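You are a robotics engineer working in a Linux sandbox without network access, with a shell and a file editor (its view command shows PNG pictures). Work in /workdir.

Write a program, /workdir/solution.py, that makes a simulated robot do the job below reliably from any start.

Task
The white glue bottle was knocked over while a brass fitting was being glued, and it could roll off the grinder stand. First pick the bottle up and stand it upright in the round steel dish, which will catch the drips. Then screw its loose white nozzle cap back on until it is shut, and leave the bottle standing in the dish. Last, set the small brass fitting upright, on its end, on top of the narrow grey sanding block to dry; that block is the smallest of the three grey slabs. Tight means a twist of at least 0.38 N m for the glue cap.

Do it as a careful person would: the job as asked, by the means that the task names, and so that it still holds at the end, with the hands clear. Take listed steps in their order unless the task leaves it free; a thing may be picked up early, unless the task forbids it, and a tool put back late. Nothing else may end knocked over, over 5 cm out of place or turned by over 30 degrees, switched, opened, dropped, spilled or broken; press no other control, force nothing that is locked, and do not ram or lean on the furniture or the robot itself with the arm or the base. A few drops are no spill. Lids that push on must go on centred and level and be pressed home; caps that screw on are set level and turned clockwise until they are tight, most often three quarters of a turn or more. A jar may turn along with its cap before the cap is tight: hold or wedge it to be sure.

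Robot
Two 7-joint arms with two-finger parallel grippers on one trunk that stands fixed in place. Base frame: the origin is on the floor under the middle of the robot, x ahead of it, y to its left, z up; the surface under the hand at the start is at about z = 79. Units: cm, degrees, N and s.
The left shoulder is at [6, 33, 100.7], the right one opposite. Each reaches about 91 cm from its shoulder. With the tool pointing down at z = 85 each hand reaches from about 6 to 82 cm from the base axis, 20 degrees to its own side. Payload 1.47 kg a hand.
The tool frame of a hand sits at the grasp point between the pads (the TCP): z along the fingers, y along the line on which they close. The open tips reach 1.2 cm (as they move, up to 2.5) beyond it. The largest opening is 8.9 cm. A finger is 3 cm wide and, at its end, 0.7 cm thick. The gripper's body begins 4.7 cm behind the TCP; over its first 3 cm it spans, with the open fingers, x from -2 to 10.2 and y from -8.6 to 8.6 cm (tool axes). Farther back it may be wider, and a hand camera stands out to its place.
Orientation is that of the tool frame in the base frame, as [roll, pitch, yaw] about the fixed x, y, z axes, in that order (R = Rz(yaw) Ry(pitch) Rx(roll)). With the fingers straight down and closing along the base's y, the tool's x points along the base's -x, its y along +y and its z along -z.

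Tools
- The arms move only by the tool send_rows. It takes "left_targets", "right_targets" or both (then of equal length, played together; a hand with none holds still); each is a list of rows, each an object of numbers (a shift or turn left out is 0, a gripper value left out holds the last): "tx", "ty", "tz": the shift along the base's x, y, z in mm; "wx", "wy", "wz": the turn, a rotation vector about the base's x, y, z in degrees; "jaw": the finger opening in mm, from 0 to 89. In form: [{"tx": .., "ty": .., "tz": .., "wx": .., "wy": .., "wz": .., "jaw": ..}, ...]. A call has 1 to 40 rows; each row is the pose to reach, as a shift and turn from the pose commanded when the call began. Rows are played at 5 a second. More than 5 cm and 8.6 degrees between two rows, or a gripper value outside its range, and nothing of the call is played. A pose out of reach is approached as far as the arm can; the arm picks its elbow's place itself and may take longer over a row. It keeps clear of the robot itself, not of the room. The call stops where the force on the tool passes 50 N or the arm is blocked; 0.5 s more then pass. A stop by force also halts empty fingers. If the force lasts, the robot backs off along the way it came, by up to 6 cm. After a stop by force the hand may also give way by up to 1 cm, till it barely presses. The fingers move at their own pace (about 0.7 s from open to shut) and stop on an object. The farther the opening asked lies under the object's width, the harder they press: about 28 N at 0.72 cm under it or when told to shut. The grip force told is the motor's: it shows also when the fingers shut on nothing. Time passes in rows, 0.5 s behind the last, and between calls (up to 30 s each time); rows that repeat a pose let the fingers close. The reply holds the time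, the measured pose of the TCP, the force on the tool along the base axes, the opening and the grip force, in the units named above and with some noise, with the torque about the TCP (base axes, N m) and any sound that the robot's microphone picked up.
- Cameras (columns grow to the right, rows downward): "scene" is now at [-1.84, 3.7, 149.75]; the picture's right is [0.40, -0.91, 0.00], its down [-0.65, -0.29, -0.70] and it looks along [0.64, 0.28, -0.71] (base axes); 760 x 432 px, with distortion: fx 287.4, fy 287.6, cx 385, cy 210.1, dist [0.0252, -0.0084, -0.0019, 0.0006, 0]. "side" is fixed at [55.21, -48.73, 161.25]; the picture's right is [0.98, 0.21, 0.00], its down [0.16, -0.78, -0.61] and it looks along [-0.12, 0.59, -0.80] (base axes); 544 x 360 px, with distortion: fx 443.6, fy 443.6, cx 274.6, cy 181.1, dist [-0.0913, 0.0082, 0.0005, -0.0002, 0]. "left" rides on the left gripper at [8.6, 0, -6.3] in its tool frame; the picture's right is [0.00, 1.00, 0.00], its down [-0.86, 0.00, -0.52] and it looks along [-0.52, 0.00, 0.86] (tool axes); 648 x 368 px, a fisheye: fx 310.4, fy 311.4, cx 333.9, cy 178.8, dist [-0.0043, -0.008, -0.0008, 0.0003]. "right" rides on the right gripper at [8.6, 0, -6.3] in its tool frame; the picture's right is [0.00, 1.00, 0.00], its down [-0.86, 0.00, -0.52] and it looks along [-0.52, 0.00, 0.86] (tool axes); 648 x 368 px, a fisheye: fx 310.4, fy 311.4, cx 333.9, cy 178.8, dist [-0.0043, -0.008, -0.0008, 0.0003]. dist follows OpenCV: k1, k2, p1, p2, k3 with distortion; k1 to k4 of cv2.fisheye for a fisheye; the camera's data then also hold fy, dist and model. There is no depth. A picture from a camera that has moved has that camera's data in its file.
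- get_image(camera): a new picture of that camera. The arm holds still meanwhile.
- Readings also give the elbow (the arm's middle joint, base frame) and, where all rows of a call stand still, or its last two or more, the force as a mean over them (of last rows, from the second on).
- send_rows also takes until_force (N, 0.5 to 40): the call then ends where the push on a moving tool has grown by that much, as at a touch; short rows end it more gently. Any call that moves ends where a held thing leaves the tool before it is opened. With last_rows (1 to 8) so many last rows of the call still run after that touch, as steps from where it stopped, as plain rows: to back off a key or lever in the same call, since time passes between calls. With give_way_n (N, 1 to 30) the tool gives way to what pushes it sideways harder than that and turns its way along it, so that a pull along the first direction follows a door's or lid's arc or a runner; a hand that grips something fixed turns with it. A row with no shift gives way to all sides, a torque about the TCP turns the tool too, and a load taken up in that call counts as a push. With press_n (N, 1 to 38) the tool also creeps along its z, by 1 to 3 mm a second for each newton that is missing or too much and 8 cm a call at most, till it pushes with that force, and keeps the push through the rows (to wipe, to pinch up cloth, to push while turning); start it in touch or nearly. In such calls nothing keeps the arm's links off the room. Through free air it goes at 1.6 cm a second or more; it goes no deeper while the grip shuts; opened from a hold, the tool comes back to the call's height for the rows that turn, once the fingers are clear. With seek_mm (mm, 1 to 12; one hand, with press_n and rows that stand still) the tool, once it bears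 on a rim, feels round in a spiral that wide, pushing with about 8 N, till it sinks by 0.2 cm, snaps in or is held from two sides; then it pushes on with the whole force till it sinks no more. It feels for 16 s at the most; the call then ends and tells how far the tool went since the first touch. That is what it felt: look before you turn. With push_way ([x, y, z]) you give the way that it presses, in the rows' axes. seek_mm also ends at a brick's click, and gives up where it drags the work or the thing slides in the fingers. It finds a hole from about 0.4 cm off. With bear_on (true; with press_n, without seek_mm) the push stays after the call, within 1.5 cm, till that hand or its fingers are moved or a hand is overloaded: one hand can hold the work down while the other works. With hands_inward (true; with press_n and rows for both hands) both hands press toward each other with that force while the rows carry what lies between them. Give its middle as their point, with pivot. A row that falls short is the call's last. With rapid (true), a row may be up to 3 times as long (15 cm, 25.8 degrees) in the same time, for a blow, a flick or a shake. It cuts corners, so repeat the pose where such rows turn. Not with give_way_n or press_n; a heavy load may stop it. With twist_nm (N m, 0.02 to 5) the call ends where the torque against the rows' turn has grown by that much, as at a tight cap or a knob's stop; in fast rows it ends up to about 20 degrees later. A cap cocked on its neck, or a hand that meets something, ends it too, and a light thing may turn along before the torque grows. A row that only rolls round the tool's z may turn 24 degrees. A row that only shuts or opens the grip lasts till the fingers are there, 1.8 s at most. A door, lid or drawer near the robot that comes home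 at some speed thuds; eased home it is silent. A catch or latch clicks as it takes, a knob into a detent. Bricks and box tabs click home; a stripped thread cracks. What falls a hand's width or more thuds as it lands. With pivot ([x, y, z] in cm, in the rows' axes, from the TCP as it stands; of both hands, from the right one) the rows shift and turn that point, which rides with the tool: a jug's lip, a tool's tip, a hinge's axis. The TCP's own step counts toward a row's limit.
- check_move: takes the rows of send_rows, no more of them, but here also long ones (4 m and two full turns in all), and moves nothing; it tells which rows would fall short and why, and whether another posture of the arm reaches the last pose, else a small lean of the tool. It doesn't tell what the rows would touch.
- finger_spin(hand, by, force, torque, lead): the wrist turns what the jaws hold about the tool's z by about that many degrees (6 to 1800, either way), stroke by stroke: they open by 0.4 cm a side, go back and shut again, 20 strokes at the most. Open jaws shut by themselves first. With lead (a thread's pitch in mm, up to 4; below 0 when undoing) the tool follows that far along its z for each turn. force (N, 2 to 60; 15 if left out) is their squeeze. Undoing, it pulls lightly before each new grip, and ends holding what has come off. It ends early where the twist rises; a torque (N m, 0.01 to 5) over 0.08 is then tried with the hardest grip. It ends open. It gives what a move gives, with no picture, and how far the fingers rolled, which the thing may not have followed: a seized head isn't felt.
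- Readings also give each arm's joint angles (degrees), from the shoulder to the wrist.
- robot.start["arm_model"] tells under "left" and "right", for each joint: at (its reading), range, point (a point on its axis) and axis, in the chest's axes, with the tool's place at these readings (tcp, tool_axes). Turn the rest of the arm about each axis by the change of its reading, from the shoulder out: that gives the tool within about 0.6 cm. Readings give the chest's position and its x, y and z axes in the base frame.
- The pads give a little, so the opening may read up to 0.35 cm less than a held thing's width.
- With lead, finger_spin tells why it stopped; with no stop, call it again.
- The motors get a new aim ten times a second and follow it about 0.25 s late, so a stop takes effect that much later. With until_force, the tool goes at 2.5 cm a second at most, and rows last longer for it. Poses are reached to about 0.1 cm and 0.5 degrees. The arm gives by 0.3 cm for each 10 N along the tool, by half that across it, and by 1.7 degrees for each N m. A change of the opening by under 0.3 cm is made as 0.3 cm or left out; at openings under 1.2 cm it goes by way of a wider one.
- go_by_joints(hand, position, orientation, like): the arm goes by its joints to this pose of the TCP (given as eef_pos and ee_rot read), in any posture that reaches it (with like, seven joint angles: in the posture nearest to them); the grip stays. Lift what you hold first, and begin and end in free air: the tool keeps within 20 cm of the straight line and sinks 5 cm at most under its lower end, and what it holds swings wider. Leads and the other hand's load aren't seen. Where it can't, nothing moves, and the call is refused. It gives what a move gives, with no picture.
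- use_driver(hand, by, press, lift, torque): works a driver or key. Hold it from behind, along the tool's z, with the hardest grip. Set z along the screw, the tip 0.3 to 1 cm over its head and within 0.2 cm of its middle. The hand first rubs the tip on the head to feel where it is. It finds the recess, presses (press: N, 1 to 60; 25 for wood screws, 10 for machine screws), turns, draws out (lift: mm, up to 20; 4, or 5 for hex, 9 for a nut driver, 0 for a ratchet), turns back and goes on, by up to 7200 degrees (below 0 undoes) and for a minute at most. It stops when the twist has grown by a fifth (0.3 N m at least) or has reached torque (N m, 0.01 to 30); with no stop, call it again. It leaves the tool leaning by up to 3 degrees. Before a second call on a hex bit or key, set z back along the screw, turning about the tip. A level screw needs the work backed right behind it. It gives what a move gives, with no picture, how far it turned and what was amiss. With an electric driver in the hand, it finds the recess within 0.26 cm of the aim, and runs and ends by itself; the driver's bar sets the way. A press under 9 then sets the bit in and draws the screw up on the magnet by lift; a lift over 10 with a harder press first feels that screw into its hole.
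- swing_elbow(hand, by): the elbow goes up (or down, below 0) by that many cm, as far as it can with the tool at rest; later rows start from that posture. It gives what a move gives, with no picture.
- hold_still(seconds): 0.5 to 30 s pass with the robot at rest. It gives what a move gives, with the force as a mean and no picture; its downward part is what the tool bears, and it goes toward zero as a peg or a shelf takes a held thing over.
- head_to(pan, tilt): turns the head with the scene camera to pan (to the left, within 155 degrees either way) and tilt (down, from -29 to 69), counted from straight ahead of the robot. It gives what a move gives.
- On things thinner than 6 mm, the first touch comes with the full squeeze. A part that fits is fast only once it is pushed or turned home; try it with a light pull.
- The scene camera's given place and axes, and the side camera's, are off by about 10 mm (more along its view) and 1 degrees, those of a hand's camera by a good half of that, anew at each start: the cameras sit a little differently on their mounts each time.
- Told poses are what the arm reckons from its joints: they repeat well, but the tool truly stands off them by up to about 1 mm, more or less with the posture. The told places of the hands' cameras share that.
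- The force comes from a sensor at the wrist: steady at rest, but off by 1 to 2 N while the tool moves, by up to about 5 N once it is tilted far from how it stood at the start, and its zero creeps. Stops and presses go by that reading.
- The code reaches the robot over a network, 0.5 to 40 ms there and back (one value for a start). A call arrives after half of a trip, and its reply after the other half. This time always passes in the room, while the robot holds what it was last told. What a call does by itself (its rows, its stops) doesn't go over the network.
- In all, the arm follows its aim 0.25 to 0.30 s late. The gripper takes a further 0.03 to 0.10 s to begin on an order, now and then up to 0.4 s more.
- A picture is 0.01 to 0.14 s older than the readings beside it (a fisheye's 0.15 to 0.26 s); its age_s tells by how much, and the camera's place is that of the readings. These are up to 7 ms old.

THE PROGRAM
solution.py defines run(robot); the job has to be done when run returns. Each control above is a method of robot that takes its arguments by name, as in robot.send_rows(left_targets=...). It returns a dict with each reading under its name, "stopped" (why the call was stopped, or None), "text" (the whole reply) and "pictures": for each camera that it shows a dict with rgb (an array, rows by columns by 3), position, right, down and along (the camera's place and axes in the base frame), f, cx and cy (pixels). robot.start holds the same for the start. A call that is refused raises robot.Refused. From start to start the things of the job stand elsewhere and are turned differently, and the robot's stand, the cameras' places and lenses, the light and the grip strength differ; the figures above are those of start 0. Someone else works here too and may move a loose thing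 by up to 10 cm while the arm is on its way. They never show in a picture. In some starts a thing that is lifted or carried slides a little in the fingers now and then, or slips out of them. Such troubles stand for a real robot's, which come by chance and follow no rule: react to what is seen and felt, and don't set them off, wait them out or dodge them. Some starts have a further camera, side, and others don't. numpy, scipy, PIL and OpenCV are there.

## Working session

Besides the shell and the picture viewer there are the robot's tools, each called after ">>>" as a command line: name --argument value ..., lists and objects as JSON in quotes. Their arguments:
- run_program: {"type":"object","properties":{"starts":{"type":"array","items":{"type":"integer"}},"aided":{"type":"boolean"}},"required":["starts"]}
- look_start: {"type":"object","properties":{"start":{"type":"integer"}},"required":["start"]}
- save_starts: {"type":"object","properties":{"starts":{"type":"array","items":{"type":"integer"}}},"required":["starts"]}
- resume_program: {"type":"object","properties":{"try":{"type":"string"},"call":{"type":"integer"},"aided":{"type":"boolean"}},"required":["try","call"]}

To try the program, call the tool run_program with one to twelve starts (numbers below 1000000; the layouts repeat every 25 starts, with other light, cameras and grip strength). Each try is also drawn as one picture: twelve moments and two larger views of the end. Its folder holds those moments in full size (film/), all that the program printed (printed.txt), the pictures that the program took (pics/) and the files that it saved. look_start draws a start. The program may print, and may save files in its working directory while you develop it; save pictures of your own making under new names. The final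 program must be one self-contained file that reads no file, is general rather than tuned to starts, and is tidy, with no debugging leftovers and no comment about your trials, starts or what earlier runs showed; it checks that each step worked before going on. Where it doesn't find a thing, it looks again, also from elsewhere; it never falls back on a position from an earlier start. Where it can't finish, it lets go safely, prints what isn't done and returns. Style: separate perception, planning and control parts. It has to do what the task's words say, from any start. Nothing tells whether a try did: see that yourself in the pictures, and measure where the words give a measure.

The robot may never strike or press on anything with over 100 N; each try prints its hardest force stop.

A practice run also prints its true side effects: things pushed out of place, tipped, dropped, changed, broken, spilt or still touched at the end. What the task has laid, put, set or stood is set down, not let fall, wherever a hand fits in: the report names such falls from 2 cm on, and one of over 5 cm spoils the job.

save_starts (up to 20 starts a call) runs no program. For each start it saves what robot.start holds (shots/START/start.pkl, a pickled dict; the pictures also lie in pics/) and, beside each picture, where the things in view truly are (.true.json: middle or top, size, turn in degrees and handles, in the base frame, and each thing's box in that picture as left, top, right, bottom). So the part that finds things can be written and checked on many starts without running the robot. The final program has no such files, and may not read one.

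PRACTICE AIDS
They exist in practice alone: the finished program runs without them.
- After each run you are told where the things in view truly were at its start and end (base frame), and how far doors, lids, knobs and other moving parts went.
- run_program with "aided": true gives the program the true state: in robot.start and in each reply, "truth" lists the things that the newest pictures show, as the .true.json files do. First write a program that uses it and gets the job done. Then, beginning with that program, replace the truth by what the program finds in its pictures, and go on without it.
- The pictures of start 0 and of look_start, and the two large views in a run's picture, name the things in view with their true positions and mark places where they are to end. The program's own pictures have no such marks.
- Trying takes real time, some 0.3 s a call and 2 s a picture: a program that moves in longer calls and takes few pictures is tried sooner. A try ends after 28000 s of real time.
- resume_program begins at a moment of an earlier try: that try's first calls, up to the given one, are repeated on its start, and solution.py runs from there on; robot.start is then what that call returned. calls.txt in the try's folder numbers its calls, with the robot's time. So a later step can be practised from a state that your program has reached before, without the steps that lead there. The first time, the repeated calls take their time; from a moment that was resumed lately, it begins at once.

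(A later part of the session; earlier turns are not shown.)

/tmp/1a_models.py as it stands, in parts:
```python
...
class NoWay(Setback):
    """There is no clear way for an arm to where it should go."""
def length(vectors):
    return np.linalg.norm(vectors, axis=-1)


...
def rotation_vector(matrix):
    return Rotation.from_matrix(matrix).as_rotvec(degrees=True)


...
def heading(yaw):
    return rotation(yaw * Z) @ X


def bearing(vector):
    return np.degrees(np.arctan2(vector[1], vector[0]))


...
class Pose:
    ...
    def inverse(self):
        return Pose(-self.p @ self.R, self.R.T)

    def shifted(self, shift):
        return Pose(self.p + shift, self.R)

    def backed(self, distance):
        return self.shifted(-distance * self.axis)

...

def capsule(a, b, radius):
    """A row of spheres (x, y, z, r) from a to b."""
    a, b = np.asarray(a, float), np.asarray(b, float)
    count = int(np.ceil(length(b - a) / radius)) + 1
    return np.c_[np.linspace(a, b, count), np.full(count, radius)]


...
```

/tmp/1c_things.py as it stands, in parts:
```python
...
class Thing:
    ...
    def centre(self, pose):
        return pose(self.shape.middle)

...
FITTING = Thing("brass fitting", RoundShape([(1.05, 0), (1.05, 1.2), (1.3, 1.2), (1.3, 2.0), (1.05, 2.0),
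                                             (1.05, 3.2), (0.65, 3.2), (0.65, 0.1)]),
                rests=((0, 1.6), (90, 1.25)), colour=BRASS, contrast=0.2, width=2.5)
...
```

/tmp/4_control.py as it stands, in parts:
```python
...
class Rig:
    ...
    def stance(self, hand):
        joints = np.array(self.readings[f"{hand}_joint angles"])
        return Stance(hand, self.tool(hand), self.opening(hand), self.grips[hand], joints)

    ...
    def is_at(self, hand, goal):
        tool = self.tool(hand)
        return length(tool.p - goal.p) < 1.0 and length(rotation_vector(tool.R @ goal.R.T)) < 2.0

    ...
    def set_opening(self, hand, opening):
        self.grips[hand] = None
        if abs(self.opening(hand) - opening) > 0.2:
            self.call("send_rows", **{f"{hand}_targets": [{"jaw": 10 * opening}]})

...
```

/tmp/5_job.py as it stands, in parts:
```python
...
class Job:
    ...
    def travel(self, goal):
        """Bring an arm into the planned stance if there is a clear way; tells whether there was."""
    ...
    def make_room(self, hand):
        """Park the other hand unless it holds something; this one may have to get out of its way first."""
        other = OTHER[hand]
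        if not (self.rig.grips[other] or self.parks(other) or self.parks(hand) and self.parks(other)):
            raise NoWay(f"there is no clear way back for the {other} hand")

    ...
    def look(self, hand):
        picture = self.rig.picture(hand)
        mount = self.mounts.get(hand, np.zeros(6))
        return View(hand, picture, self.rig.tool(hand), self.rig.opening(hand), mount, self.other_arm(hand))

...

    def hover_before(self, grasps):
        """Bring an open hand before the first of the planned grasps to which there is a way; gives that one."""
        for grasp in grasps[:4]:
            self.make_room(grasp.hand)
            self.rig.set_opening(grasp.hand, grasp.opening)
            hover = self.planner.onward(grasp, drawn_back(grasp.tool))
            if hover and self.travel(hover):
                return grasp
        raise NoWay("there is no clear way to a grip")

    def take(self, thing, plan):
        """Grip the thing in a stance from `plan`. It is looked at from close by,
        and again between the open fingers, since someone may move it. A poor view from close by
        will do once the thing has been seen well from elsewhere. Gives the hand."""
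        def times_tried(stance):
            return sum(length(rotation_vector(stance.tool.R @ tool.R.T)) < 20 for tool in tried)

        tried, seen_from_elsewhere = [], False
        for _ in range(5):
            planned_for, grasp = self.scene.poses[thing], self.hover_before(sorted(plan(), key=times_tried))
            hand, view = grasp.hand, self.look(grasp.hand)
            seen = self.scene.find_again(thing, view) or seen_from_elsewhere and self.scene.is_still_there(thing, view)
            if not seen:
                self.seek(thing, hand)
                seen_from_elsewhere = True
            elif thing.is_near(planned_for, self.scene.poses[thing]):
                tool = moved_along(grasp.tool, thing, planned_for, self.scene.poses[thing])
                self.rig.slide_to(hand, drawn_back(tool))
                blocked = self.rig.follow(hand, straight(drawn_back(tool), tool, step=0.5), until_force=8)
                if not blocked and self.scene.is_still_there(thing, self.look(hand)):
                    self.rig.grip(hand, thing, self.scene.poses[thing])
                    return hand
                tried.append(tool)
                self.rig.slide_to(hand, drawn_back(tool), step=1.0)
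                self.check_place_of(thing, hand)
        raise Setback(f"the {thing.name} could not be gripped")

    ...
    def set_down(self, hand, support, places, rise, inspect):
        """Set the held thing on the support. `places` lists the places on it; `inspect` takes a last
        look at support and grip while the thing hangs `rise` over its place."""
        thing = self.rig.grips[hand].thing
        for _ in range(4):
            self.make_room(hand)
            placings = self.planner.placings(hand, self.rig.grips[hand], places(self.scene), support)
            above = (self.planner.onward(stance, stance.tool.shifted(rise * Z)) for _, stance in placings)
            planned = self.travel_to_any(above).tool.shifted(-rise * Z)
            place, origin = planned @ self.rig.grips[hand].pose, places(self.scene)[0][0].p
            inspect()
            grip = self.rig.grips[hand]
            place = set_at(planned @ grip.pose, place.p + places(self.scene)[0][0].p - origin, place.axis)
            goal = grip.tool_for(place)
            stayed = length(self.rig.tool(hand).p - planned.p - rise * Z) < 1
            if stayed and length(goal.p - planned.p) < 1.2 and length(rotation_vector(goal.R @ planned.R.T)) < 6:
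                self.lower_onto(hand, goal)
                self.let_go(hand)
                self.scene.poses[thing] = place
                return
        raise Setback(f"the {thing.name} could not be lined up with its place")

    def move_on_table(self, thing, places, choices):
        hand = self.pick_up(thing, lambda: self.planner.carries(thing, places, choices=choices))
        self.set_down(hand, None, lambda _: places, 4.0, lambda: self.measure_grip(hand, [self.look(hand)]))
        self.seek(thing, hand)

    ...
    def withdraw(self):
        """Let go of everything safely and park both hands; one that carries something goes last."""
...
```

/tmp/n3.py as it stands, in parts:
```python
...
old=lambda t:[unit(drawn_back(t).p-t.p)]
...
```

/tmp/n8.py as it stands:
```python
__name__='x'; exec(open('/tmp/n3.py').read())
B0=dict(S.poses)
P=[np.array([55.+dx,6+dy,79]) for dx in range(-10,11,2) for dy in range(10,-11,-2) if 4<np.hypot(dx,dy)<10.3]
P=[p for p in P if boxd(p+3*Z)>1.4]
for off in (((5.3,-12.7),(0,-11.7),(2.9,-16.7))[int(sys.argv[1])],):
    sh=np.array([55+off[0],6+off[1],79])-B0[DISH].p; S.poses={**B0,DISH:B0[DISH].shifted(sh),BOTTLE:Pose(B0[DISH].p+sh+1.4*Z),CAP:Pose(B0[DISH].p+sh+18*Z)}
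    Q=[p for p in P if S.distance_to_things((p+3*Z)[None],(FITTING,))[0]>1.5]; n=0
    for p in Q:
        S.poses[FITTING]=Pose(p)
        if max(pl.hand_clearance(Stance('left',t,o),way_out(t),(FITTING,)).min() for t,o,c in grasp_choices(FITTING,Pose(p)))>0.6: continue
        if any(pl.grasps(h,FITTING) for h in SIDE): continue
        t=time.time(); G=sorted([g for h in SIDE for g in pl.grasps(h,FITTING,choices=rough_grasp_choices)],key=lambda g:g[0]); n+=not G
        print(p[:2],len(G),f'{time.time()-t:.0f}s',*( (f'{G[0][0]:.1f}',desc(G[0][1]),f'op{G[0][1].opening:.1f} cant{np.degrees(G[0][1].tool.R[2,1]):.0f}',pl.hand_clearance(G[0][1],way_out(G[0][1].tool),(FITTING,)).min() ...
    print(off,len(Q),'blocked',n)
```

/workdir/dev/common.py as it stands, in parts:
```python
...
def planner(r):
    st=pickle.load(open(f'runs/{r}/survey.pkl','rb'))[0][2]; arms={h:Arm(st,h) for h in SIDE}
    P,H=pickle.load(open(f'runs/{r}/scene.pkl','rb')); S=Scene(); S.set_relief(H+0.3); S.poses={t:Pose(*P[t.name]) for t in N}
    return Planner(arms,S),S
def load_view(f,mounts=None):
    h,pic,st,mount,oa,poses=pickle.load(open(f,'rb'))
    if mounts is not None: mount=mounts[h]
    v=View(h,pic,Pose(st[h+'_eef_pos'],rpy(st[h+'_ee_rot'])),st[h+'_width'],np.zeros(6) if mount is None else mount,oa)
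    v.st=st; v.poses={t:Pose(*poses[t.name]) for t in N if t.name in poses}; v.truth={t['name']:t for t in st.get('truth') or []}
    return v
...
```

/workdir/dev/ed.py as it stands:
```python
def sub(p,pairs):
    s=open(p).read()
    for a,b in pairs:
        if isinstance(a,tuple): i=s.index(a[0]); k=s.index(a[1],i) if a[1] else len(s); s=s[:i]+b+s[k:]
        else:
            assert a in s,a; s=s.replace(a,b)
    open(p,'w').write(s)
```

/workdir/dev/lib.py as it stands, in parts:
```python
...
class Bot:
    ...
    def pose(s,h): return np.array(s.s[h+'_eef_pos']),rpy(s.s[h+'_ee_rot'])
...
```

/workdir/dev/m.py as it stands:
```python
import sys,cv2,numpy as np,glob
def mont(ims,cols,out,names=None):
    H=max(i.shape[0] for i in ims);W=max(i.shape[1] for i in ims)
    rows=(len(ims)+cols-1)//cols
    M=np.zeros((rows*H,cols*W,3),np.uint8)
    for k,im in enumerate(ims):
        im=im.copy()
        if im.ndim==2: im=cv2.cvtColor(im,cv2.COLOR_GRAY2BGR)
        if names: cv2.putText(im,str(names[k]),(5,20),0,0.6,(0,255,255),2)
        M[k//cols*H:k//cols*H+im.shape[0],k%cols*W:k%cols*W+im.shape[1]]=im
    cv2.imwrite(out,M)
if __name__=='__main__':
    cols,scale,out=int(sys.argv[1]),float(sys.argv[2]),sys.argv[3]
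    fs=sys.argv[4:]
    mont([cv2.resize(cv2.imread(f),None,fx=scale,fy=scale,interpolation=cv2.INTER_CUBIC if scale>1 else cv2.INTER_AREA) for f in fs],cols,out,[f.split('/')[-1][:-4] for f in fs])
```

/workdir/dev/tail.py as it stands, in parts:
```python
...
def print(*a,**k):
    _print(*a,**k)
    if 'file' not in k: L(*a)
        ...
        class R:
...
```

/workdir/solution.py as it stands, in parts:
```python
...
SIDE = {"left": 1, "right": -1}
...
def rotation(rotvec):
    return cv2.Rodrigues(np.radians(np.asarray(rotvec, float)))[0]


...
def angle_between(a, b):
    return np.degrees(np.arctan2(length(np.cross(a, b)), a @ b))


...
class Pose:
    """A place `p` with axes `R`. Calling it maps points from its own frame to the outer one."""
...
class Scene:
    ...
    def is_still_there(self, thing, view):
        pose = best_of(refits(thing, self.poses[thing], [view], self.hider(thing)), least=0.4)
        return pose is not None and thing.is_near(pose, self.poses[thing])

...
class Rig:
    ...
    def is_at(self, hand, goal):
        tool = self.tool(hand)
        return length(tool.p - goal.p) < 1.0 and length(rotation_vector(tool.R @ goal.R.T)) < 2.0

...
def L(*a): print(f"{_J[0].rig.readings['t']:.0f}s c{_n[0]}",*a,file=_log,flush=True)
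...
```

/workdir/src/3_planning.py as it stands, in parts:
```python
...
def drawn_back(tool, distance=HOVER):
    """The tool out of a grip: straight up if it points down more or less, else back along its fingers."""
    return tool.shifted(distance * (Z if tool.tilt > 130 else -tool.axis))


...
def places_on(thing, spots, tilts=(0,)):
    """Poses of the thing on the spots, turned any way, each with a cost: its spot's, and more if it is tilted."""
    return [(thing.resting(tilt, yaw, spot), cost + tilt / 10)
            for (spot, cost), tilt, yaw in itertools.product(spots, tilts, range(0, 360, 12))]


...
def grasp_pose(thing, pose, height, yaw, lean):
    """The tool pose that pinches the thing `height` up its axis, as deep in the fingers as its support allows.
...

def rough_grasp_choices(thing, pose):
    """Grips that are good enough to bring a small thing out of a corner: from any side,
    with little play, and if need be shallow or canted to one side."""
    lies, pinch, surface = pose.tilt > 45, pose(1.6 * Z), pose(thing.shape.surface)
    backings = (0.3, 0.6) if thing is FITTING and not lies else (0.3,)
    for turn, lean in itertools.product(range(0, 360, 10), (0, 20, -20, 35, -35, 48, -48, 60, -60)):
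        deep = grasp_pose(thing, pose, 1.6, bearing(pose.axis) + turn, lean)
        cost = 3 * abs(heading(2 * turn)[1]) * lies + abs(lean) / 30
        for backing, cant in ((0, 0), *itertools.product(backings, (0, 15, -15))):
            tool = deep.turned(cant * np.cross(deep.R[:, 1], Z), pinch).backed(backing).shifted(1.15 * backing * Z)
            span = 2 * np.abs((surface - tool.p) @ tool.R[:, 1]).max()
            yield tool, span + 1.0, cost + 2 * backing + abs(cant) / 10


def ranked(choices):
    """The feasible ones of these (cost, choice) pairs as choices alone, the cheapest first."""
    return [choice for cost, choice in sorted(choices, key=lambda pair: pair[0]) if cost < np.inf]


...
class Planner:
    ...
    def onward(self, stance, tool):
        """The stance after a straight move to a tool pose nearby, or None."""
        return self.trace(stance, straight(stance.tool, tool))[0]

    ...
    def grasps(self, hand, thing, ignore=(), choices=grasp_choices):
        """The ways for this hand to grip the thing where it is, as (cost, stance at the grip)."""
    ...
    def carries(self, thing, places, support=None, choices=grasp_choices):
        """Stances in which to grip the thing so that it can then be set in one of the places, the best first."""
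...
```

```bash
cd /workdir && cat dev/src_v6/*.py > solution.py; for r in 034_start2 034_start9; do echo == $r; cut -c1-175 runs/$r/log.txt | grep -v ' stop '; done
```

```text
== 034_start2
78s c77 survey 47s lock [77.6  1.5 83.8] 0 ttle [44.4 10.  82.6] 90 dish [60.3 -6.7 81.1] 0  cap [ 45.  -10.   81.1] 0 ting [55.1  5.9 80.6] 0
78s c77 TEST brass fitting [20, 0.6, 15]
114s c81 travel right [55.2  5.3 92.2] yaw47 lean25 5s True [ 27  22   6 102  26  44 149] off 0
115s c83 find brass fitting right True [0.8, 0.8] err [-0.01  0.12  0.  ] tilt 0.0/0 true [55.0, 6.0, 80.6]
121s c87 still brass fitting True [0.66, 0.66] err [-0.01  0.12  0.  ] tilt 0.0/0 true [55.0, 6.0, 80.6]
130s c92 FAILED the brass fitting is not in the right hand
142s c101 find brass fitting left False [] err [ 8.84 31.39  5.38] tilt 15.1/90 true [46.0, -25.2, 80.2]
146s c104 find brass fitting left False [0.0, 0.0, 0.0] err [ 8.84 31.39  5.38] tilt 15.1/90 true [46.0, -25.2, 80.2]
155s c108 find brass fitting left False [] err [ 8.84 31.39  5.38] tilt 15.1/90 true [46.0, -25.2, 80.2]
155s c108 TEST brass fitting [-60, 0.6, 0]
162s c112 travel left [50.4 -1.4 91.9] yaw-120 lean-60 4s True [ 47  42  17  79 -59 101 134] off 1
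163s c114 find brass fitting left False [0.0, 0.0, 0.0] err [ 8.84 31.39  5.38] tilt 15.1/90 true [46.0, -25.2, 80.2]
168s c117 travel left [ 47.   19.8 109.8] yaw-60 lean-0 7s True [ 19  -9  -1 105   0  84 138] off 2
169s c119 find brass fitting left False [] err [ 8.84 31.39  5.38] tilt 15.1/90 true [46.0, -25.2, 80.2]
173s c121 travel left [ 58.5   8.3 107.1] yaw-150 lean-20 4s True [ 26  12   7  90 -20  70  68] off 0
174s c123 find brass fitting left False [] err [ 8.84 31.39  5.38] tilt 15.1/90 true [46.0, -25.2, 80.2]
180s c125 travel left [51.4  0.2 98.9] yaw60 lean-0 6s True [ 27  17  10  92  -3  71 -82] off 2
181s c127 find brass fitting left False [] err [ 8.84 31.39  5.38] tilt 15.1/90 true [46.0, -25.2, 80.2]
181s c127 FAILED the brass fitting is not seen near its last place
191s c133 travel left [ 43.5   6.2 104.3] yaw0 lean-0 6s True [  24   -4   11  108    1   76 -145] off 3
192s c135 find brass fitting left False [] err [ 8.84 31.39  5.38] tilt 15.1/90 true [46.0, -25.2, 80.2]
197s c136 travel left [ 54.8   2.  107.1] yaw90 lean-20 4s True [ 26  12   0  89  19  71 -69] off 1
198s c138 find brass fitting left False [] err [ 8.84 31.39  5.38] tilt 15.1/90 true [46.0, -25.2, 80.2]
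201s c139 travel left [49.3 -3.4 95.7] yaw60 lean20 3s True [ 36  24  15  88 -26  77 -63] off 0
202s c141 find brass fitting left False [] err [ 8.84 31.39  5.38] tilt 15.1/90 true [46.0, -25.2, 80.2]
202s c141 TEST brass fitting [0, 0.6, -15]
208s c143 travel left [54.5  6.  96.6] yaw120 lean-15 2s True [ 28  12   6 105 -18  58 -17] off 2
208s c145 find brass fitting left False [] err [ 8.84 31.39  5.38] tilt 15.1/90 true [46.0, -25.2, 80.2]
212s c146 travel left [48.8  2.7 98.9] yaw30 lean-0 4s True [  25   10   11  102   -2   68 -113] off 3
213s c148 find brass fitting left False [] err [ 8.84 31.39  5.38] tilt 15.1/90 true [46.0, -25.2, 80.2]
217s c149 travel left [ 56.9   2.5 107.1] yaw120 lean-20 3s True [ 24   9   4  95  11  60 -37] off 2
218s c151 find brass fitting left False [] err [ 8.84 31.39  5.38] tilt 15.1/90 true [46.0, -25.2, 80.2]
224s c153 travel left [ 47.   19.8 109.8] yaw-60 lean-0 6s True [ 17  -9   1 105   0  84 138] off 4
225s c155 find brass fitting left False [] err [ 8.84 31.39  5.38] tilt 15.1/90 true [46.0, -25.2, 80.2]
225s c155 FAILED the brass fitting is not seen near its last place
238s c161 travel left [ 43.5   6.2 104.3] yaw0 lean-0 6s True [  25   -4   10  108    0   75 -145] off 3
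239s c163 find brass fitting left False [] err [ 8.84 31.39  5.38] tilt 15.1/90 true [46.0, -25.2, 80.2]
243s c164 travel left [ 54.8   2.  107.1] yaw90 lean-20 4s True [ 26  12  -1  89  19  71 -70] off 1
244s c166 find brass fitting left False [] err [ 8.84 31.39  5.38] tilt 15.1/90 true [46.0, -25.2, 80.2]
247s c167 travel left [49.3 -3.4 95.7] yaw60 lean20 2s True [ 35  24  15  88 -26  77 -62] off 0
248s c169 find brass fitting left False [] err [ 8.84 31.39  5.38] tilt 15.1/90 true [46.0, -25.2, 80.2]
248s c169 TEST brass fitting [-60, 0.6, 15]
263s c178 travel right [53.4 -2.6 91.7] yaw-81 lean-61 5s True [  20   13   -2  125   88   52 -147] off 3
264s c180 find brass fitting right False [0.0, 0.0, 0.0] err [ 8.84 31.39  5.38] tilt 15.1/90 true [46.0, -25.2, 80.2]
269s c183 travel right [47.9  6.2 98.9] yaw0 lean-0 6s True [  33   20   12   88   -4   73 -134] off 0
270s c185 find brass fitting right False [] err [ 8.84 31.39  5.38] tilt 15.1/90 true [46.0, -25.2, 80.2]
274s c186 travel right [ 54.8  10.4 107.1] yaw-90 lean-20 4s True [ 31  27   8  70  13  72 -55] off 0
275s c188 find brass fitting right False [0.0, 0.0, 0.0] err [ 8.84 31.39  5.38] tilt 15.1/90 true [46.0, -25.2, 80.2]
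283s c190 travel right [ 47.   -7.4 109.8] yaw60 lean-0 6s True [ 33   1  -1  94   0  85 152] off 7
284s c192 find brass fitting right False [] err [ 8.84 31.39  5.38] tilt 15.1/90 true [46.0, -25.2, 80.2]
284s c192 FAILED the brass fitting is not seen near its last place
299s c199 travel left [ 43.5   6.2 104.3] yaw0 lean-0 4s True [  25   -3   10  108    0   75 -145] off 3
300s c201 find brass fitting left False [] err [ 8.84 31.39  5.38] tilt 15.1/90 true [46.0, -25.2, 80.2]
304s c202 travel left [ 54.8   2.  107.1] yaw90 lean-20 4s True [ 26  12   0  89  19  71 -69] off 1
305s c204 find brass fitting left False [] err [ 8.84 31.39  5.38] tilt 15.1/90 true [46.0, -25.2, 80.2]
308s c205 travel left [49.3 -3.4 95.7] yaw60 lean20 3s True [ 35  24  16  88 -26  77 -62] off 1
309s c207 find brass fitting left False [] err [ 8.84 31.39  5.38] tilt 15.1/90 true [46.0, -25.2, 80.2]
309s c207 TEST glue cap [20, 0.3, 15]
326s c215 travel right [ 45.5 -10.3  91.5] yaw87 lean25 7s True [ 16   6   4 121  26  64  98] off 8
327s c217 find glue cap right True [0.86, 0.86] err [-0.05  0.1  -0.  ] tilt 0.0/0 true [45.0, -10.0, 81.1]
334s c221 still glue cap True [0.83, 0.82] err [-0.05  0.1  -0.  ] tilt 0.0/0 true [45.0, -10.0, 81.1]
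342s c225 travel right [ 44.1 -10.7  86.6] yaw-120 lean20 6s True [ 26  16   9 113 -12  70 -19] off 1
342s c227 grip glue cap [0.31, 0.29, 0.29] [ 0.95 -0.    3.45] [-0.34  0.   -0.94] 3.59 27.8 err [-0.27  0.17  0.09] tilt 0.2/15 true [44.3, -11.2, 85.0]
357s c233 travel right [44.  -4.  94.4] yaw-90 lean-0 2s True [ 24   3  14 117  -1  60 -52] off 5
358s c235 find glue cap right True [0.82, 0.82] err [ 0.08  0.03 -0.  ] tilt 0.0/0 true [43.8, -10.8, 81.1]
358s c235 AFTER move_on_table glue cap err [ 0.08  0.03 -0.  ] tilt 0.0/0 true [43.8, -10.8, 81.1]
358s c235 setback: enough
362s c238 not done: stand the glue bottle in the dish; screw the cap on; stand the brass fitting on the block
362s c238 end, real 532
== 034_start9
77s c76 survey 49s lock [67.9  6.6 83.7] 0 ttle [34.4 15.1 82.6] 90 dish [46.4 -4.2 81.1] 0  cap [35.  -4.9 81.1] 0 ting [45.  10.9 80.6] 0
77s c76 TEST brass fitting [0, 0.6, 0]
114s c81 travel right [45.  10.9 91.9] yaw-30 lean-0 7s True [ 35  26  16  92  -7  64 -97] off 2
115s c83 find brass fitting right True [0.74, 0.73] err [0.05 0.11 0.  ] tilt 0.0/0 true [45.0, 11.0, 80.6]
122s c87 still brass fitting True [0.63, 0.62] err [0.05 0.11 0.  ] tilt 0.0/0 true [45.0, 11.0, 80.6]
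133s c93 travel right [ 34.  -16.   86.9] yaw90 lean0 13s True [ 26 -20   5 154   2  45 119] off 0
134s c95 grip brass fitting [0.78, 0.78, 0.77] [-0.2   0.03  4.01] [-0.    0.01 -1.  ] 2.81 28.0 err [-0.09  0.22 -0.1 ] tilt 0.8/1 true [34.0, -16.0, 84.6]
150s c101 travel right [ 33.  -17.7  95.4] yaw60 lean-20 3s True [ 24 -16  11 133  -6  80 156] off 2
151s c103 find brass fitting right True [0.66, 0.65] err [ 0.04  0.12 -0.  ] tilt 0.0/0 true [34.0, -16.2, 80.6]
151s c103 AFTER move_on_table brass fitting err [ 0.04  0.12 -0.  ] tilt 0.0/0 true [34.0, -16.2, 80.6]
151s c103 TEST brass fitting [-48, 0.3, -15]
168s c111 travel left [ 33.1 -16.5  91.4] yaw172 lean-50 7s True [ 46  28  39 105 -69  78 107] off 1
169s c113 find brass fitting left True [0.82, 0.79] err [ 0.06 -0.02 -0.  ] tilt 0.0/0 true [34.0, -16.2, 80.6]
175s c117 still brass fitting True [0.75, 0.74] err [ 0.06 -0.02 -0.  ] tilt 0.0/0 true [34.0, -16.2, 80.6]
176s c118 FAILED the brass fitting is not in the left hand
200s c132 travel left [ 32.1 -16.2  95.4] yaw0 lean-20 6s True [  41   28   19   84    8   81 -123] off 0
201s c134 find brass fitting left True [0.73, 0.72] err [ 0.07  0.02 -0.  ] tilt 0.0/0 true [34.0, -16.2, 80.6]
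201s c134 TEST brass fitting [35, 0.6, -15]
212s c141 travel right [ 34.  -15.3  92.1] yaw-46 lean38 3s True [ 24  -9  28 137 -28  75 -70] off 3
213s c143 find brass fitting right True [0.69, 0.68] err [ 0.12  0.09 -0.01] tilt 0.0/0 true [34.0, -16.2, 80.6]
220s c147 still brass fitting True [0.61, 0.61] err [ 0.12  0.09 -0.01] tilt 0.0/0 true [34.0, -16.2, 80.6]
224s c150 travel right [ 33.6 -15.5  87.2] yaw-51 lean35 2s True [ 24 -15  28 152 -34  54 -55] off 2
225s c152 grip brass fitting [0.79, 0.78, 0.76] [1.47 0.19 3.92] [-0.52 -0.03 -0.86] 2.44 27.3 err [0.16 0.04 0.05] tilt 4.1/4 true [34.1, -16.1, 84.7]
243s c159 travel right [ 32.  -16.   95.4] yaw0 lean-20 4s True [  29  -15   -2  133    8   80 -156] off 3
244s c161 find brass fitting right True [0.73, 0.73] err [ 0.05  0.08 -0.  ] tilt 0.0/0 true [33.9, -16.1, 80.6]
244s c161 AFTER move_on_table brass fitting err [ 0.05  0.08 -0.  ] tilt 0.0/0 true [33.9, -16.1, 80.6]
244s c161 TEST glue cap [-48, 0.3, 0]
254s c165 travel right [34.3 -4.4 91.4] yaw140 lean-48 9s True [ 33   3  36 131 -49  74 135] off 8
255s c167 find glue cap right True [0.82, 0.82] err [-0.05  0.03  0.01] tilt 0.0/0 true [35.0, -5.0, 81.1]
261s c171 still glue cap True [0.79, 0.79] err [-0.05  0.03  0.01] tilt 0.0/0 true [35.0, -5.0, 81.1]
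273s c177 travel right [34.3 -6.8 86.4] yaw-70 lean-48 11s True [  34   -3  -13  147   62   56 -135] off 2
274s c179 grip glue cap [0.77, 0.77, 0.77] [-2.02  0.12  3.  ] [ 0.74 -0.   -0.67] 3.56 27.8 err [ 0.14  0.03 -0.15] tilt 0.2/0 true [33.9, -5.9, 85.1]
288s c185 travel right [32.  -6.  95.9] yaw0 lean-20 2s True [  32   -5    6  123   13   78 -147] off 2
289s c187 find glue cap right True [0.89, 0.89] err [ 0.02  0.16 -0.  ] tilt 0.0/0 true [34.0, -6.1, 81.1]
289s c187 AFTER move_on_table glue cap err [ 0.02  0.16 -0.  ] tilt 0.0/0 true [34.0, -6.1, 81.1]
289s c187 TEST brass fitting [-60, 0, 0]
303s c195 the robot refused go_by_joints: it found no way there; nothing moved
303s c195 the robot refused go_by_joints: it found no way there; nothing moved
303s c195 the robot refused go_by_joints: it found no way there; nothing moved
303s c195 travel left [ 25.6 -18.4  86.2] yaw-164 lean-60 8s False [ 49  23  30 104 -62  99  88] off 53
305s c196 the robot refused go_by_joints: it found no way there; nothing moved
305s c196 the robot refused go_by_joints: it found no way there; nothing moved
305s c196 the robot refused go_by_joints: it found no way there; nothing moved
305s c196 travel left [ 26.2 -19.9  86.2] yaw-154 lean-60 3s False [ 55  37  25  96 -75 107 115] off 26
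305s c196 the robot refused go_by_joints: it found no way there; nothing moved
305s c196 the robot refused go_by_joints: it found no way there; nothing moved
305s c196 the robot refused go_by_joints: it found no way there; nothing moved
305s c196 travel left [ 25.3 -17.   86.2] yaw-174 lean-60 0s False [ 55  37  25  96 -75 107 115] off 26
305s c196 the robot refused go_by_joints: it found no way there; nothing moved
305s c196 the robot refused go_by_joints: it found no way there; nothing moved
305s c196 the robot refused go_by_joints: it found no way there; nothing moved
305s c196 travel left [ 25.3 -15.5  86.2] yaw176 lean-60 0s False [ 55  37  25  96 -75 107 115] off 29
305s c196 FAILED there is no clear way to a grip
321s c205 travel left [ 31.9 -16.   95.4] yaw0 lean-20 7s True [  41   27   19   84    8   81 -124] off 1
322s c207 find brass fitting left True [0.74, 0.73] err [ 0.04 -0.04 -0.  ] tilt 0.0/0 true [33.9, -16.1, 80.6]
322s c207 setback: enough
329s c211 not done: stand the glue bottle in the dish; screw the cap on; stand the brass fitting on the block
329s c211 end, real 478
```

```bash
cd /workdir && cat > /tmp/e.py <<'EOF'
exec(open('dev/ed.py').read())
sub('src/3_planning.py',[
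(('def rough_grasp_choices(thing, pose):','def ranked(choices):'),'''def rough_grasp_choices(thing, pose):
    """Grips that are good enough to bring a small thing out of a corner:
    from any side, with little play, and if need be with the fingertips only."""
    lies, surface = pose.tilt > 45, pose(thing.shape.surface)
    backings = (0, 0.3, 0.6) if thing is FITTING and not lies else (0, 0.3)
    for turn, lean, backing in itertools.product(range(0, 360, 10), range(-60, 61, 12), backings):
        tool = grasp_pose(thing, pose, 1.6, bearing(pose.axis) + turn, lean).backed(backing).shifted(1.15 * backing * Z)
        span = 2 * np.abs((surface - tool.p) @ tool.R[:, 1]).max()
        askew = abs(heading(2 * turn)[1]) * lies
        yield tool, span + 1.0, 3 * askew + abs(lean) / 30 + 2 * backing


''')])
sub('src/5_job.py',[
(('    def hover_before(self, grasps):','            hand, view = grasp.hand'),'''    def hover_before(self, grasps, tried):
        """Bring an open hand before the first of the planned grasps to which there is a way; gives that one.
        Grasps that are like those `tried` in vain come last."""
        def times_tried(stance):
            return sum(old.hand == stance.hand and turn_between(old.tool, stance.tool) < 20 for old in tried)

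        for _ in grasps[:4]:
            grasp = min(grasps, key=times_tried)
            self.make_room(grasp.hand)
            self.rig.set_opening(grasp.hand, grasp.opening)
            hover = self.planner.onward(grasp, drawn_back(grasp.tool))
            if hover and self.travel(hover):
                return grasp
            tried.append(grasp)
        raise NoWay("there is no clear way to a grip")

    def take(self, thing, plan):
        """Grip the thing in a stance from `plan`. It is looked at from close by,
        and again between the open fingers, since someone may move it. A poor view from close by
        will do once the thing has been seen well from elsewhere. Gives the hand."""
        tried, seen_from_elsewhere = [], False
        for _ in range(5):
            planned_for, grasp = self.scene.poses[thing], self.hover_before(plan(), tried)
'''),
('                tried.append(tool)\n','                tried.append(grasp)\n'),
('length(rotation_vector(goal.R @ planned.R.T)) < 6','turn_between(planned, goal) < 6')])
sub('src/4_control.py',[('length(rotation_vector(tool.R @ goal.R.T)) < 2.0','turn_between(tool, goal) < 2.0')])
sub('src/1a_models.py',[('''def capsule(a, b, radius):''','''def turn_between(a, b):
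    """The angle by which two poses are turned against each other."""
    return length(rotation_vector(a.R @ b.R.T))


def capsule(a, b, radius):''')])
EOF
python3 /tmp/e.py; awk 'length>120' src/*.py; (python3 /tmp/n8.py 0 > /tmp/o0 & python3 /tmp/n8.py 1 > /tmp/o1; wait); cat /tmp/o0; tail -1 /tmp/o1;  python3 /tmp/n8.py 2 | tail -1
```

```text
[55. 16.] 0 3s
[55. 14.] 14 3s 8.6 l p[53.8 13.3 82.7] yaw-150 lean-60 q[ 20  22  22 130 -94  61 145] op3.6 cant0 0.55
[57. 12.] 0 3s
[59. 10.] 0 2s
[59.  8.] 12 3s 8.9 l p[57.8  7.3 82.7] yaw-150 lean-60 q[ 30  31  15 115 -89  62 139] op3.6 cant0 0.48
[59.  2.] 60 4s 7.6 r p[58.7  2.3 82. ] yaw-40 lean36 q[ 38  40   8  89 -50  58 -65] op3.6 cant0 0.34
[61.  6.] 0 3s
[61.  4.] 14 3s 9.0 l p[60.5  3.8 83.2] yaw20 lean24 q[  30   29    2  105  -36   36 -100] op3.6 cant0 0.23
[61.  2.] 4 3s 10.1 r p[60.2  2.4 81.7] yaw150 lean-60 q[ 41  44  10  93 -81  66 131] op3.6 cant0 0.13
[63.  4.] 0 2s
[63.  2.] 0 3s
[63.  0.] 0 3s
[65.  4.] 0 3s
(5.3, -12.7) 55 blocked 8
(0, -11.7) 49 blocked 12
(2.9, -16.7) 61 blocked 7
```

```bash
cd /workdir && sed -n '112,124p' runs/034_start9/calls.txt; grep -n ' stop ' runs/034_start9/log.txt | cut -c1-160; sed -n '84,94p' runs/034_start2/calls.txt;  grep -n ' stop ' runs/034_start2/log.txt | cut -c1-160; python3 - <<'EOF'
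exec(open('/workdir/dev/common.py').read())
ims=[];names=[]
for r,c in(('034_start9',117),('034_start9',147),('034_start2',87),('034_start9',152)):
    v=load_view(f'runs/{r}/v{c:03d}.pkl'); ims.append(v.rgb[60:330,150:500,::-1].copy()); names.append(f'{r} {c}'); print(v.tool.p,v.st[v.hand+'_width'],v.st[v.hand+'_ft_force'],v.tool.inverse()(FITTING.centre(v.poses[FITTING])))
mont(ims,4,'/tmp/a.png',names)
EOF
```

```text
112 169.1 s hold_still
113 169.1 s get_image
114 170.0 s send_rows
115 174.2 s send_rows
116 175.2 s hold_still
117 175.2 s get_image
118 176.5 s send_rows
119 177.4 s send_rows
120 180.1 s send_rows
121 182.7 s send_rows
122 184.6 s go_by_joints
123 185.5 s go_by_joints
124 187.1 s go_by_joints
8:143s c98 stop stopped in ro the force on the tool change [('right', [34.09, -16.2, 82.92], [0.2, 0.3, 0.2])]
25:235s c155 stop stopped in ro the force on the tool change [('right', [33.45, -15.51, 83.12], [-0.8, -0.3, 0.6])]
35:282s c182 stop stopped in ro the force on the tool change [('right', [34.3, -6.86, 82.42], [1.3, 1.3, 0.1])]
84 115.6 s send_rows
85 120.0 s send_rows
86 121.0 s hold_still
87 121.0 s get_image
88 122.1 s send_rows
89 124.5 s send_rows
90 126.2 s go_by_joints
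91 127.8 s go_by_joints
92 129.6 s go_by_joints
93 130.6 s send_rows
94 132.4 s go_by_joints
6:130s c92 stop stopped (righ the held thing left the tool []
65:351s c230 stop stopped in ro the force on the tool change [('right', [44.14, -10.68, 83.04], [-0.5, 0.4, 0.3])]
[ 33.16 -16.61  86.24] 4.0 [0.3, 0.5, 0.1] [-3.51  1.08  4.39]
[ 34.11 -15.22  83.15] 4.03 [-0.2, 0.0, 0.3] [0.92 0.13 2.55]
[55.13  5.46 83.16] 4.22 [-0.1, 0.1, 0.1] [ 0.51 -0.15  2.59]
[ 33.56 -15.43  87.21] 2.44 [-0.5, -0.4, 0.0] [0.91 0.   2.55]
```

View /tmp/a.png

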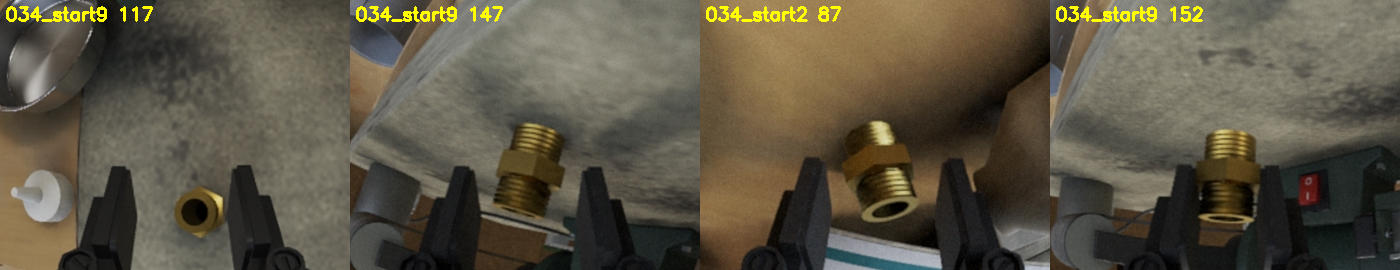

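```bash
cd /workdir && cat > /tmp/e.py <<'EOF'
exec(open('dev/ed.py').read())
sub('src/3_planning.py',[('abs(lean) / 30 + 2 * backing','abs(lean) / 30 + 4 * backing')])
sub('src/5_job.py',[
('''                if not blocked and self.scene.is_still_there(thing, self.look(hand)):
''','''                if not blocked and self.rig.is_at(hand, tool) and self.scene.is_still_there(thing, self.look(hand)):
''')])
EOF
python3 /tmp/e.py; awk 'length>120' src/*.py; cat > dev/nook.py <<'EOF'
_start=int(_os.getcwd().split('start')[-1]); _sf=Job.stand_fitting; _done=[]
def _nook(j):
    if not _done:
        _done.append(1); S=j.scene; P0=S.poses[FITTING]
        offs=[(0,8),(4,2),(6,-2),(4,-4),(1,7),(3,3),(5,0),(6,-4),(2,5),(7,-3),(5,-3),(3,-5),(1,-5),(8,-6)]; k=_start%4; offs=offs[k:]+offs[:k]
        for o in offs:
            spot=P0.p+[*o,0]; S.poses[FITTING]=Pose(spot)
            ok=not any(j.planner.grasps(h,FITTING) for h in SIDE) and ranked([g for h in SIDE for g in j.planner.grasps(h,FITTING,choices=rough_grasp_choices)])
            S.poses[FITTING]=P0; L('NOOK?',o,bool(ok))
            if not ok: continue
            held=ok[0].tool.inverse()@Pose(spot); places=places_on(FITTING,[(spot,0)]); places=[(Pose(spot,rotation(y*Z)),0) for y in range(0,360,10)]
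            def ch(th,pose): return [c for c in rough_grasp_choices(th,pose) if length((c[0].inverse()@pose).p-held.p)<0.05 and angle_between((c[0].inverse()@pose).axis,held.axis)<1]
            if not j.planner.carries(FITTING,places,choices=ch): continue
            try: j.move_on_table(FITTING,places,ch)
            except Setback as e: L('NOOK setback',e)
            j.withdraw(); S.poses[FITTING]=P0; L('NOOK set',o); break
    _sf(j)
Job.stand_fitting=_nook
EOF
./build.sh dev 3; cat dev/nook.py >> solution.py
```

```text
(no output)
```

>>> run_program --starts '[2,9,4,15]' --aided true

```text
start 2: the program ran to its end; ended at 400 s after 241 calls; force stops 0; side effects: none; picture: runs/035_start2/film.png
truly, at the start (base frame, cm): wood glue bottle middle [44.3, 10.1, 82.6], turned -90.0 degrees; steel parts dish middle [60.3, -6.7, 81.1], turned 90.0 degrees; brass fitting middle [55.0, 6.0, 80.6], turned -90.0 degrees; grey sanding block middle [78.2, 1.6, 84.0], turned -145.0 degrees; concrete paver middle [62.4, 33.7, 81.5], turned -57.0 degrees; fittings box middle [65.2, 16.6, 89.0], turned -57.0 degrees; grey lapping stone middle [68.5, 37.7, 85.5], turned -31.0 degrees; glue cap middle [45.0, -10.0, 81.1], turned -90.0 degrees; eye shield middle [67.0, -18.4, 106.1], turned to 0.0 degrees (shut 100.0, open 0.0); tool rest middle [58.6, -18.5, 88.0], slid to 0.0 (shut 0.0, open 2.2); clear fittings pack middle [71.1, 16.1, 86.8], turned -57.0 degrees; tool rest clamp knob middle [57.7, -22.1, 87.1], turned to 180.0 degrees (shut 0.0, open 180.0); rusty steel wedge middle [56.5, 64.0, 90.7], turned -12.0 degrees; belt roller middle [42.9, -40.3, 87.9], turned to 0.0 degrees (shut 0.0, open 360.0); grinding wheel middle [69.2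, -18.7, 89.7], turned to 0.0 degrees (shut 0.0, open 360.0); grinder switch middle [60.7, -29.5, 82.1], turned to -14.0 degrees (shut -14.0, open 14.0)
truly, at the end (base frame, cm): wood glue bottle middle [60.5, -7.1, 88.7], turned 153.0 degrees; steel parts dish middle [60.3, -6.7, 81.1], turned 90.0 degrees; brass fitting middle [75.5, -0.3, 87.6], turned -68.0 degrees; grey sanding block middle [78.2, 1.6, 84.0], turned -145.0 degrees; belt roller middle [42.9, -40.3, 87.9], turned to 0.0 degrees (shut 0.0, open 360.0); quench pot middle [47.0, -60.0, 83.5], turned -90.0 degrees
truly, parts that move: eye shield turns from 100 (shut) to 0 (open) degrees: 0 at the start, 0 to 0 on the way, 0 at the end; tool rest slides from 0 (shut) to 22 (open) mm: 0 at the start, 0 to 0 on the way, 0 at the end; tool rest clamp knob turns from 0 (shut) to 180 (open) degrees: 180 at the start, 180 to 180 on the way, 180 at the end; belt roller turns from 0 (shut) to 360 (open) degrees: 0 at the start, 0 to 0 on the way, 0 at the end; grinding wheel turns from 0 (shut) to 360 (open) degrees: 0 at the start, 0 to 0 on the way, 0 at the end; grinder switch turns from -14 (shut) to 14 (open) degrees: -14 at the start, -14 to -14 on the way, -14 at the end
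done: stand the glue bottle in the dish
cap tightened to 0.54 N m
done: screw the cap on
done: stand the brass fitting on the block

start 9: the program ran to its end; ended at 608 s after 366 calls; force stops 0; side effects: none; picture: runs/035_start9/film.png
truly, at the start (base frame, cm): wood glue bottle middle [34.3, 15.1, 82.6], turned -90.0 degrees; steel parts dish middle [46.4, -4.3, 81.1], turned 87.0 degrees; brass fitting middle [45.0, 11.0, 80.6], turned -90.0 degrees; grey sanding block middle [68.1, 6.7, 84.0], turned -145.0 degrees; eye shield middle [57.0, -13.4, 106.1], turned to 0.0 degrees (shut 100.0, open 0.0); grinding wheel middle [59.2, -13.7, 89.7], turned to 0.0 degrees (shut 0.0, open 360.0); tool rest middle [48.6, -13.5, 88.0], slid to 0.0 (shut 0.0, open 2.2); tool rest clamp knob middle [47.7, -17.1, 87.1], turned to 180.0 degrees (shut 0.0, open 180.0); fittings box middle [55.2, 21.6, 89.0], turned -57.0 degrees; concrete paver middle [52.4, 38.7, 81.5], turned -57.0 degrees; grinder switch middle [50.7, -24.5, 82.1], turned to -14.0 degrees (shut -14.0, open 14.0); grey lapping stone middle [58.5, 42.7, 85.5], turned -31.0 degrees; clear fittings pack middle [61.1, 21.1, 86.8], turned -57.0 degrees; orange rag middle [72.4, -5.2, 83.1], its own corners [[63.6, -0.3, 79.5], [62.3, -9.6, 79.2], [83.5, -13.3, 80.3], [82.2, 7.6, 81.0]], 49% lying open; glue cap middle [35.0, -5.0, 81.1], turned -90.0 degrees; wide pine packer middle [68.2, 6.8, 80.5], turned -145.0 degrees
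truly, at the end (base frame, cm): wood glue bottle middle [46.5, -4.4, 88.7], turned 153.0 degrees; steel parts dish middle [46.4, -4.3, 81.1], turned 87.0 degrees; brass fitting middle [68.3, 6.5, 87.6], turned 121.0 degrees; grey sanding block middle [68.1, 6.6, 84.0], turned -145.0 degrees; belt roller middle [32.9, -35.3, 87.9], turned to 0.0 degrees (shut 0.0, open 360.0); quench pot middle [37.0, -55.0, 83.5], turned -90.0 degrees; tool rest clamp knob middle [47.7, -17.1, 87.1], turned to 180.0 degrees (shut 0.0, open 180.0); eye shield middle [57.0, -13.4, 106.1], turned to 0.0 degrees (shut 100.0, open 0.0); tool rest middle [48.6, -13.5, 88.0], slid to 0.0 (shut 0.0, open 2.2); concrete paver middle [52.4, 38.7, 81.5], turned -57.0 degrees; glue cap middle [46.5, -4.4, 99.2], turned 54.0 degrees; grinder switch middle [50.7, -24.5, 82.1], turned to -14.0 degrees (shut -14.0, open 14.0); fittings box middle [55.2, 21.6, 89.0], turned -57.0 degrees; rusty steel wedge middle [46.5, 69.0, 90.7], turned -12.0 degrees
truly, parts that move: eye shield turns from 100 (shut) to 0 (open) degrees: 0 at the start, 0 to 0 on the way, 0 at the end; grinding wheel turns from 0 (shut) to 360 (open) degrees: 0 at the start, 0 to 0 on the way, 0 at the end; tool rest slides from 0 (shut) to 22 (open) mm: 0 at the start, 0 to 0 on the way, 0 at the end; tool rest clamp knob turns from 0 (shut) to 180 (open) degrees: 180 at the start, 180 to 180 on the way, 180 at the end; grinder switch turns from -14 (shut) to 14 (open) degrees: -14 at the start, -14 to -14 on the way, -14 at the end; belt roller turns from 0 (shut) to 360 (open) degrees: 0 at the start, 0 to 0 on the way, 0 at the end
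done: stand the glue bottle in the dish
cap tightened to 0.55 N m
done: screw the cap on
setback: there is no clear way to a grip
done: stand the brass fitting on the block

start 4: the program ran to its end; ended at 738 s after 452 calls; force stops 0; side effects: none; picture: runs/035_start4/film.png
truly, at the start (base frame, cm): wood glue bottle middle [44.3, 15.1, 82.6], turned -90.0 degrees; steel parts dish middle [55.4, -4.6, 81.1], turned -76.0 degrees; brass fitting middle [55.0, 11.0, 80.6], turned -90.0 degrees; grey sanding block middle [78.1, 6.7, 84.0], turned -145.0 degrees; eye shield middle [67.0, -13.4, 106.1], turned to 0.0 degrees (shut 100.0, open 0.0); tool rest middle [58.6, -13.5, 88.0], slid to 0.0 (shut 0.0, open 2.2); glue cap middle [45.0, -5.0, 81.1], turned -90.0 degrees; tool rest clamp knob middle [57.7, -17.1, 87.1], turned to 180.0 degrees (shut 0.0, open 180.0); fittings box middle [65.2, 21.6, 89.0], turned -57.0 degrees; belt roller middle [42.9, -35.3, 87.9], turned to 0.0 degrees (shut 0.0, open 360.0); grinding wheel middle [69.2, -13.7, 89.7], turned to 0.0 degrees (shut 0.0, open 360.0); concrete paver middle [62.4, 38.7, 81.5], turned -57.0 degrees; grinder switch middle [60.7, -24.5, 82.1], turned to -14.0 degrees (shut -14.0, open 14.0); clear fittings pack middle [71.1, 21.1, 86.8], turned -57.0 degrees; grey lapping stone middle [68.5, 42.7, 85.5], turned -31.0 degrees
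truly, at the end (base frame, cm): wood glue bottle middle [55.0, -4.4, 88.7], turned 153.0 degrees; steel parts dish middle [55.4, -4.6, 81.1], turned -76.0 degrees; brass fitting middle [75.8, 4.9, 87.6], turned -121.0 degrees; grey sanding block middle [78.2, 6.6, 84.0], turned -145.0 degrees; belt roller middle [42.9, -35.3, 87.9], turned to 0.0 degrees (shut 0.0, open 360.0); quench pot middle [47.0, -55.0, 83.5], turned -90.0 degrees
truly, parts that move: eye shield turns from 100 (shut) to 0 (open) degrees: 0 at the start, 0 to 0 on the way, 0 at the end; tool rest slides from 0 (shut) to 22 (open) mm: 0 at the start, 0 to 0 on the way, 0 at the end; tool rest clamp knob turns from 0 (shut) to 180 (open) degrees: 180 at the start, 180 to 180 on the way, 180 at the end; belt roller turns from 0 (shut) to 360 (open) degrees: 0 at the start, 0 to 0 on the way, 0 at the end; grinding wheel turns from 0 (shut) to 360 (open) degrees: 0 at the start, 0 to 0 on the way, 0 at the end; grinder switch turns from -14 (shut) to 14 (open) degrees: -14 at the start, -14 to -14 on the way, -14 at the end
done: stand the glue bottle in the dish
cap tightened to 0.52 N m
done: screw the cap on
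setback: there is no clear way to a grip
setback: the brass fitting is not in the left hand
done: stand the brass fitting on the block

start 15: the program ran to its end; ended at 741 s after 479 calls; force stops 0; side effects: brass nipple tipped; picture: runs/035_start15/film.png
truly, at the start (base frame, cm): wood glue bottle middle [34.3, 10.1, 82.6], turned -90.0 degrees; steel parts dish middle [46.6, -10.4, 81.1], turned 49.0 degrees; brass fitting middle [45.0, 6.0, 80.6], turned -90.0 degrees; grey sanding block middle [68.2, 1.6, 84.0], turned -145.0 degrees; eye shield middle [57.0, -18.4, 106.1], turned to 0.0 degrees (shut 100.0, open 0.0); tool rest middle [48.6, -18.5, 88.0], slid to 0.0 (shut 0.0, open 2.2); tool rest clamp knob middle [47.7, -22.1, 87.1], turned to 180.0 degrees (shut 0.0, open 180.0); fittings box middle [55.2, 16.6, 89.0], turned -57.0 degrees; grinding wheel middle [59.2, -18.7, 89.7], turned to 0.0 degrees (shut 0.0, open 360.0); glue cap middle [35.0, -10.0, 81.1], turned -90.0 degrees; belt roller middle [32.9, -40.3, 87.9], turned to 0.0 degrees (shut 0.0, open 360.0); clear fittings pack middle [61.1, 16.1, 86.8], turned -57.0 degrees; grinder switch middle [50.7, -29.5, 82.1], turned to -14.0 degrees (shut -14.0, open 14.0); concrete paver middle [52.4, 33.7, 81.5], turned -57.0 degrees; grey lapping stone middle [58.5, 37.7, 85.5], turned -31.0 degrees
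truly, at the end (base frame, cm): wood glue bottle middle [46.8, -10.4, 88.7], turned 129.0 degrees; steel parts dish middle [46.6, -10.4, 81.1], turned 49.0 degrees; brass fitting middle [35.3, 13.4, 80.2], turned -59.0 degrees; grey sanding block middle [68.2, 1.6, 84.0], turned -145.0 degrees; belt roller middle [32.9, -40.3, 87.9], turned to 0.0 degrees (shut 0.0, open 360.0); tool rest clamp knob middle [47.7, -22.1, 87.1], turned to 180.0 degrees (shut 0.0, open 180.0); glue cap middle [46.8, -10.4, 99.2], turned 70.0 degrees; eye shield middle [57.0, -18.4, 106.1], turned to 0.0 degrees (shut 100.0, open 0.0); tool rest middle [48.6, -18.5, 88.0], slid to 0.0 (shut 0.0, open 2.2); quench pot middle [37.0, -60.0, 83.5], turned -90.0 degrees; rusty steel wedge middle [46.5, 64.0, 90.7], turned -12.0 degrees; grinder switch middle [50.7, -29.5, 82.1], turned to -14.0 degrees (shut -14.0, open 14.0); concrete paver middle [52.4, 33.7, 81.5], turned -57.0 degrees; grey lapping stone middle [58.5, 37.7, 85.5], turned -31.0 degrees; fittings box middle [55.2, 16.6, 89.0], turned -57.0 degrees
truly, parts that move: eye shield turns from 100 (shut) to 0 (open) degrees: 0 at the start, 0 to 0 on the way, 0 at the end; tool rest slides from 0 (shut) to 22 (open) mm: 0 at the start, 0 to 0 on the way, 0 at the end; tool rest clamp knob turns from 0 (shut) to 180 (open) degrees: 180 at the start, 180 to 180 on the way, 180 at the end; grinding wheel turns from 0 (shut) to 360 (open) degrees: 0 at the start, 0 to 0 on the way, 0 at the end; belt roller turns from 0 (shut) to 360 (open) degrees: 0 at the start, 0 to 0 on the way, 0 at the end; grinder switch turns from -14 (shut) to 14 (open) degrees: -14 at the start, -14 to -14 on the way, -14 at the end
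done: stand the glue bottle in the dish
cap tightened to 0.53 N m
done: screw the cap on
setback: there is no clear way to a grip
setback: the brass fitting is not in the left hand
setback: the brass fitting is not in the left hand
not done: stand the brass fitting on the block
```

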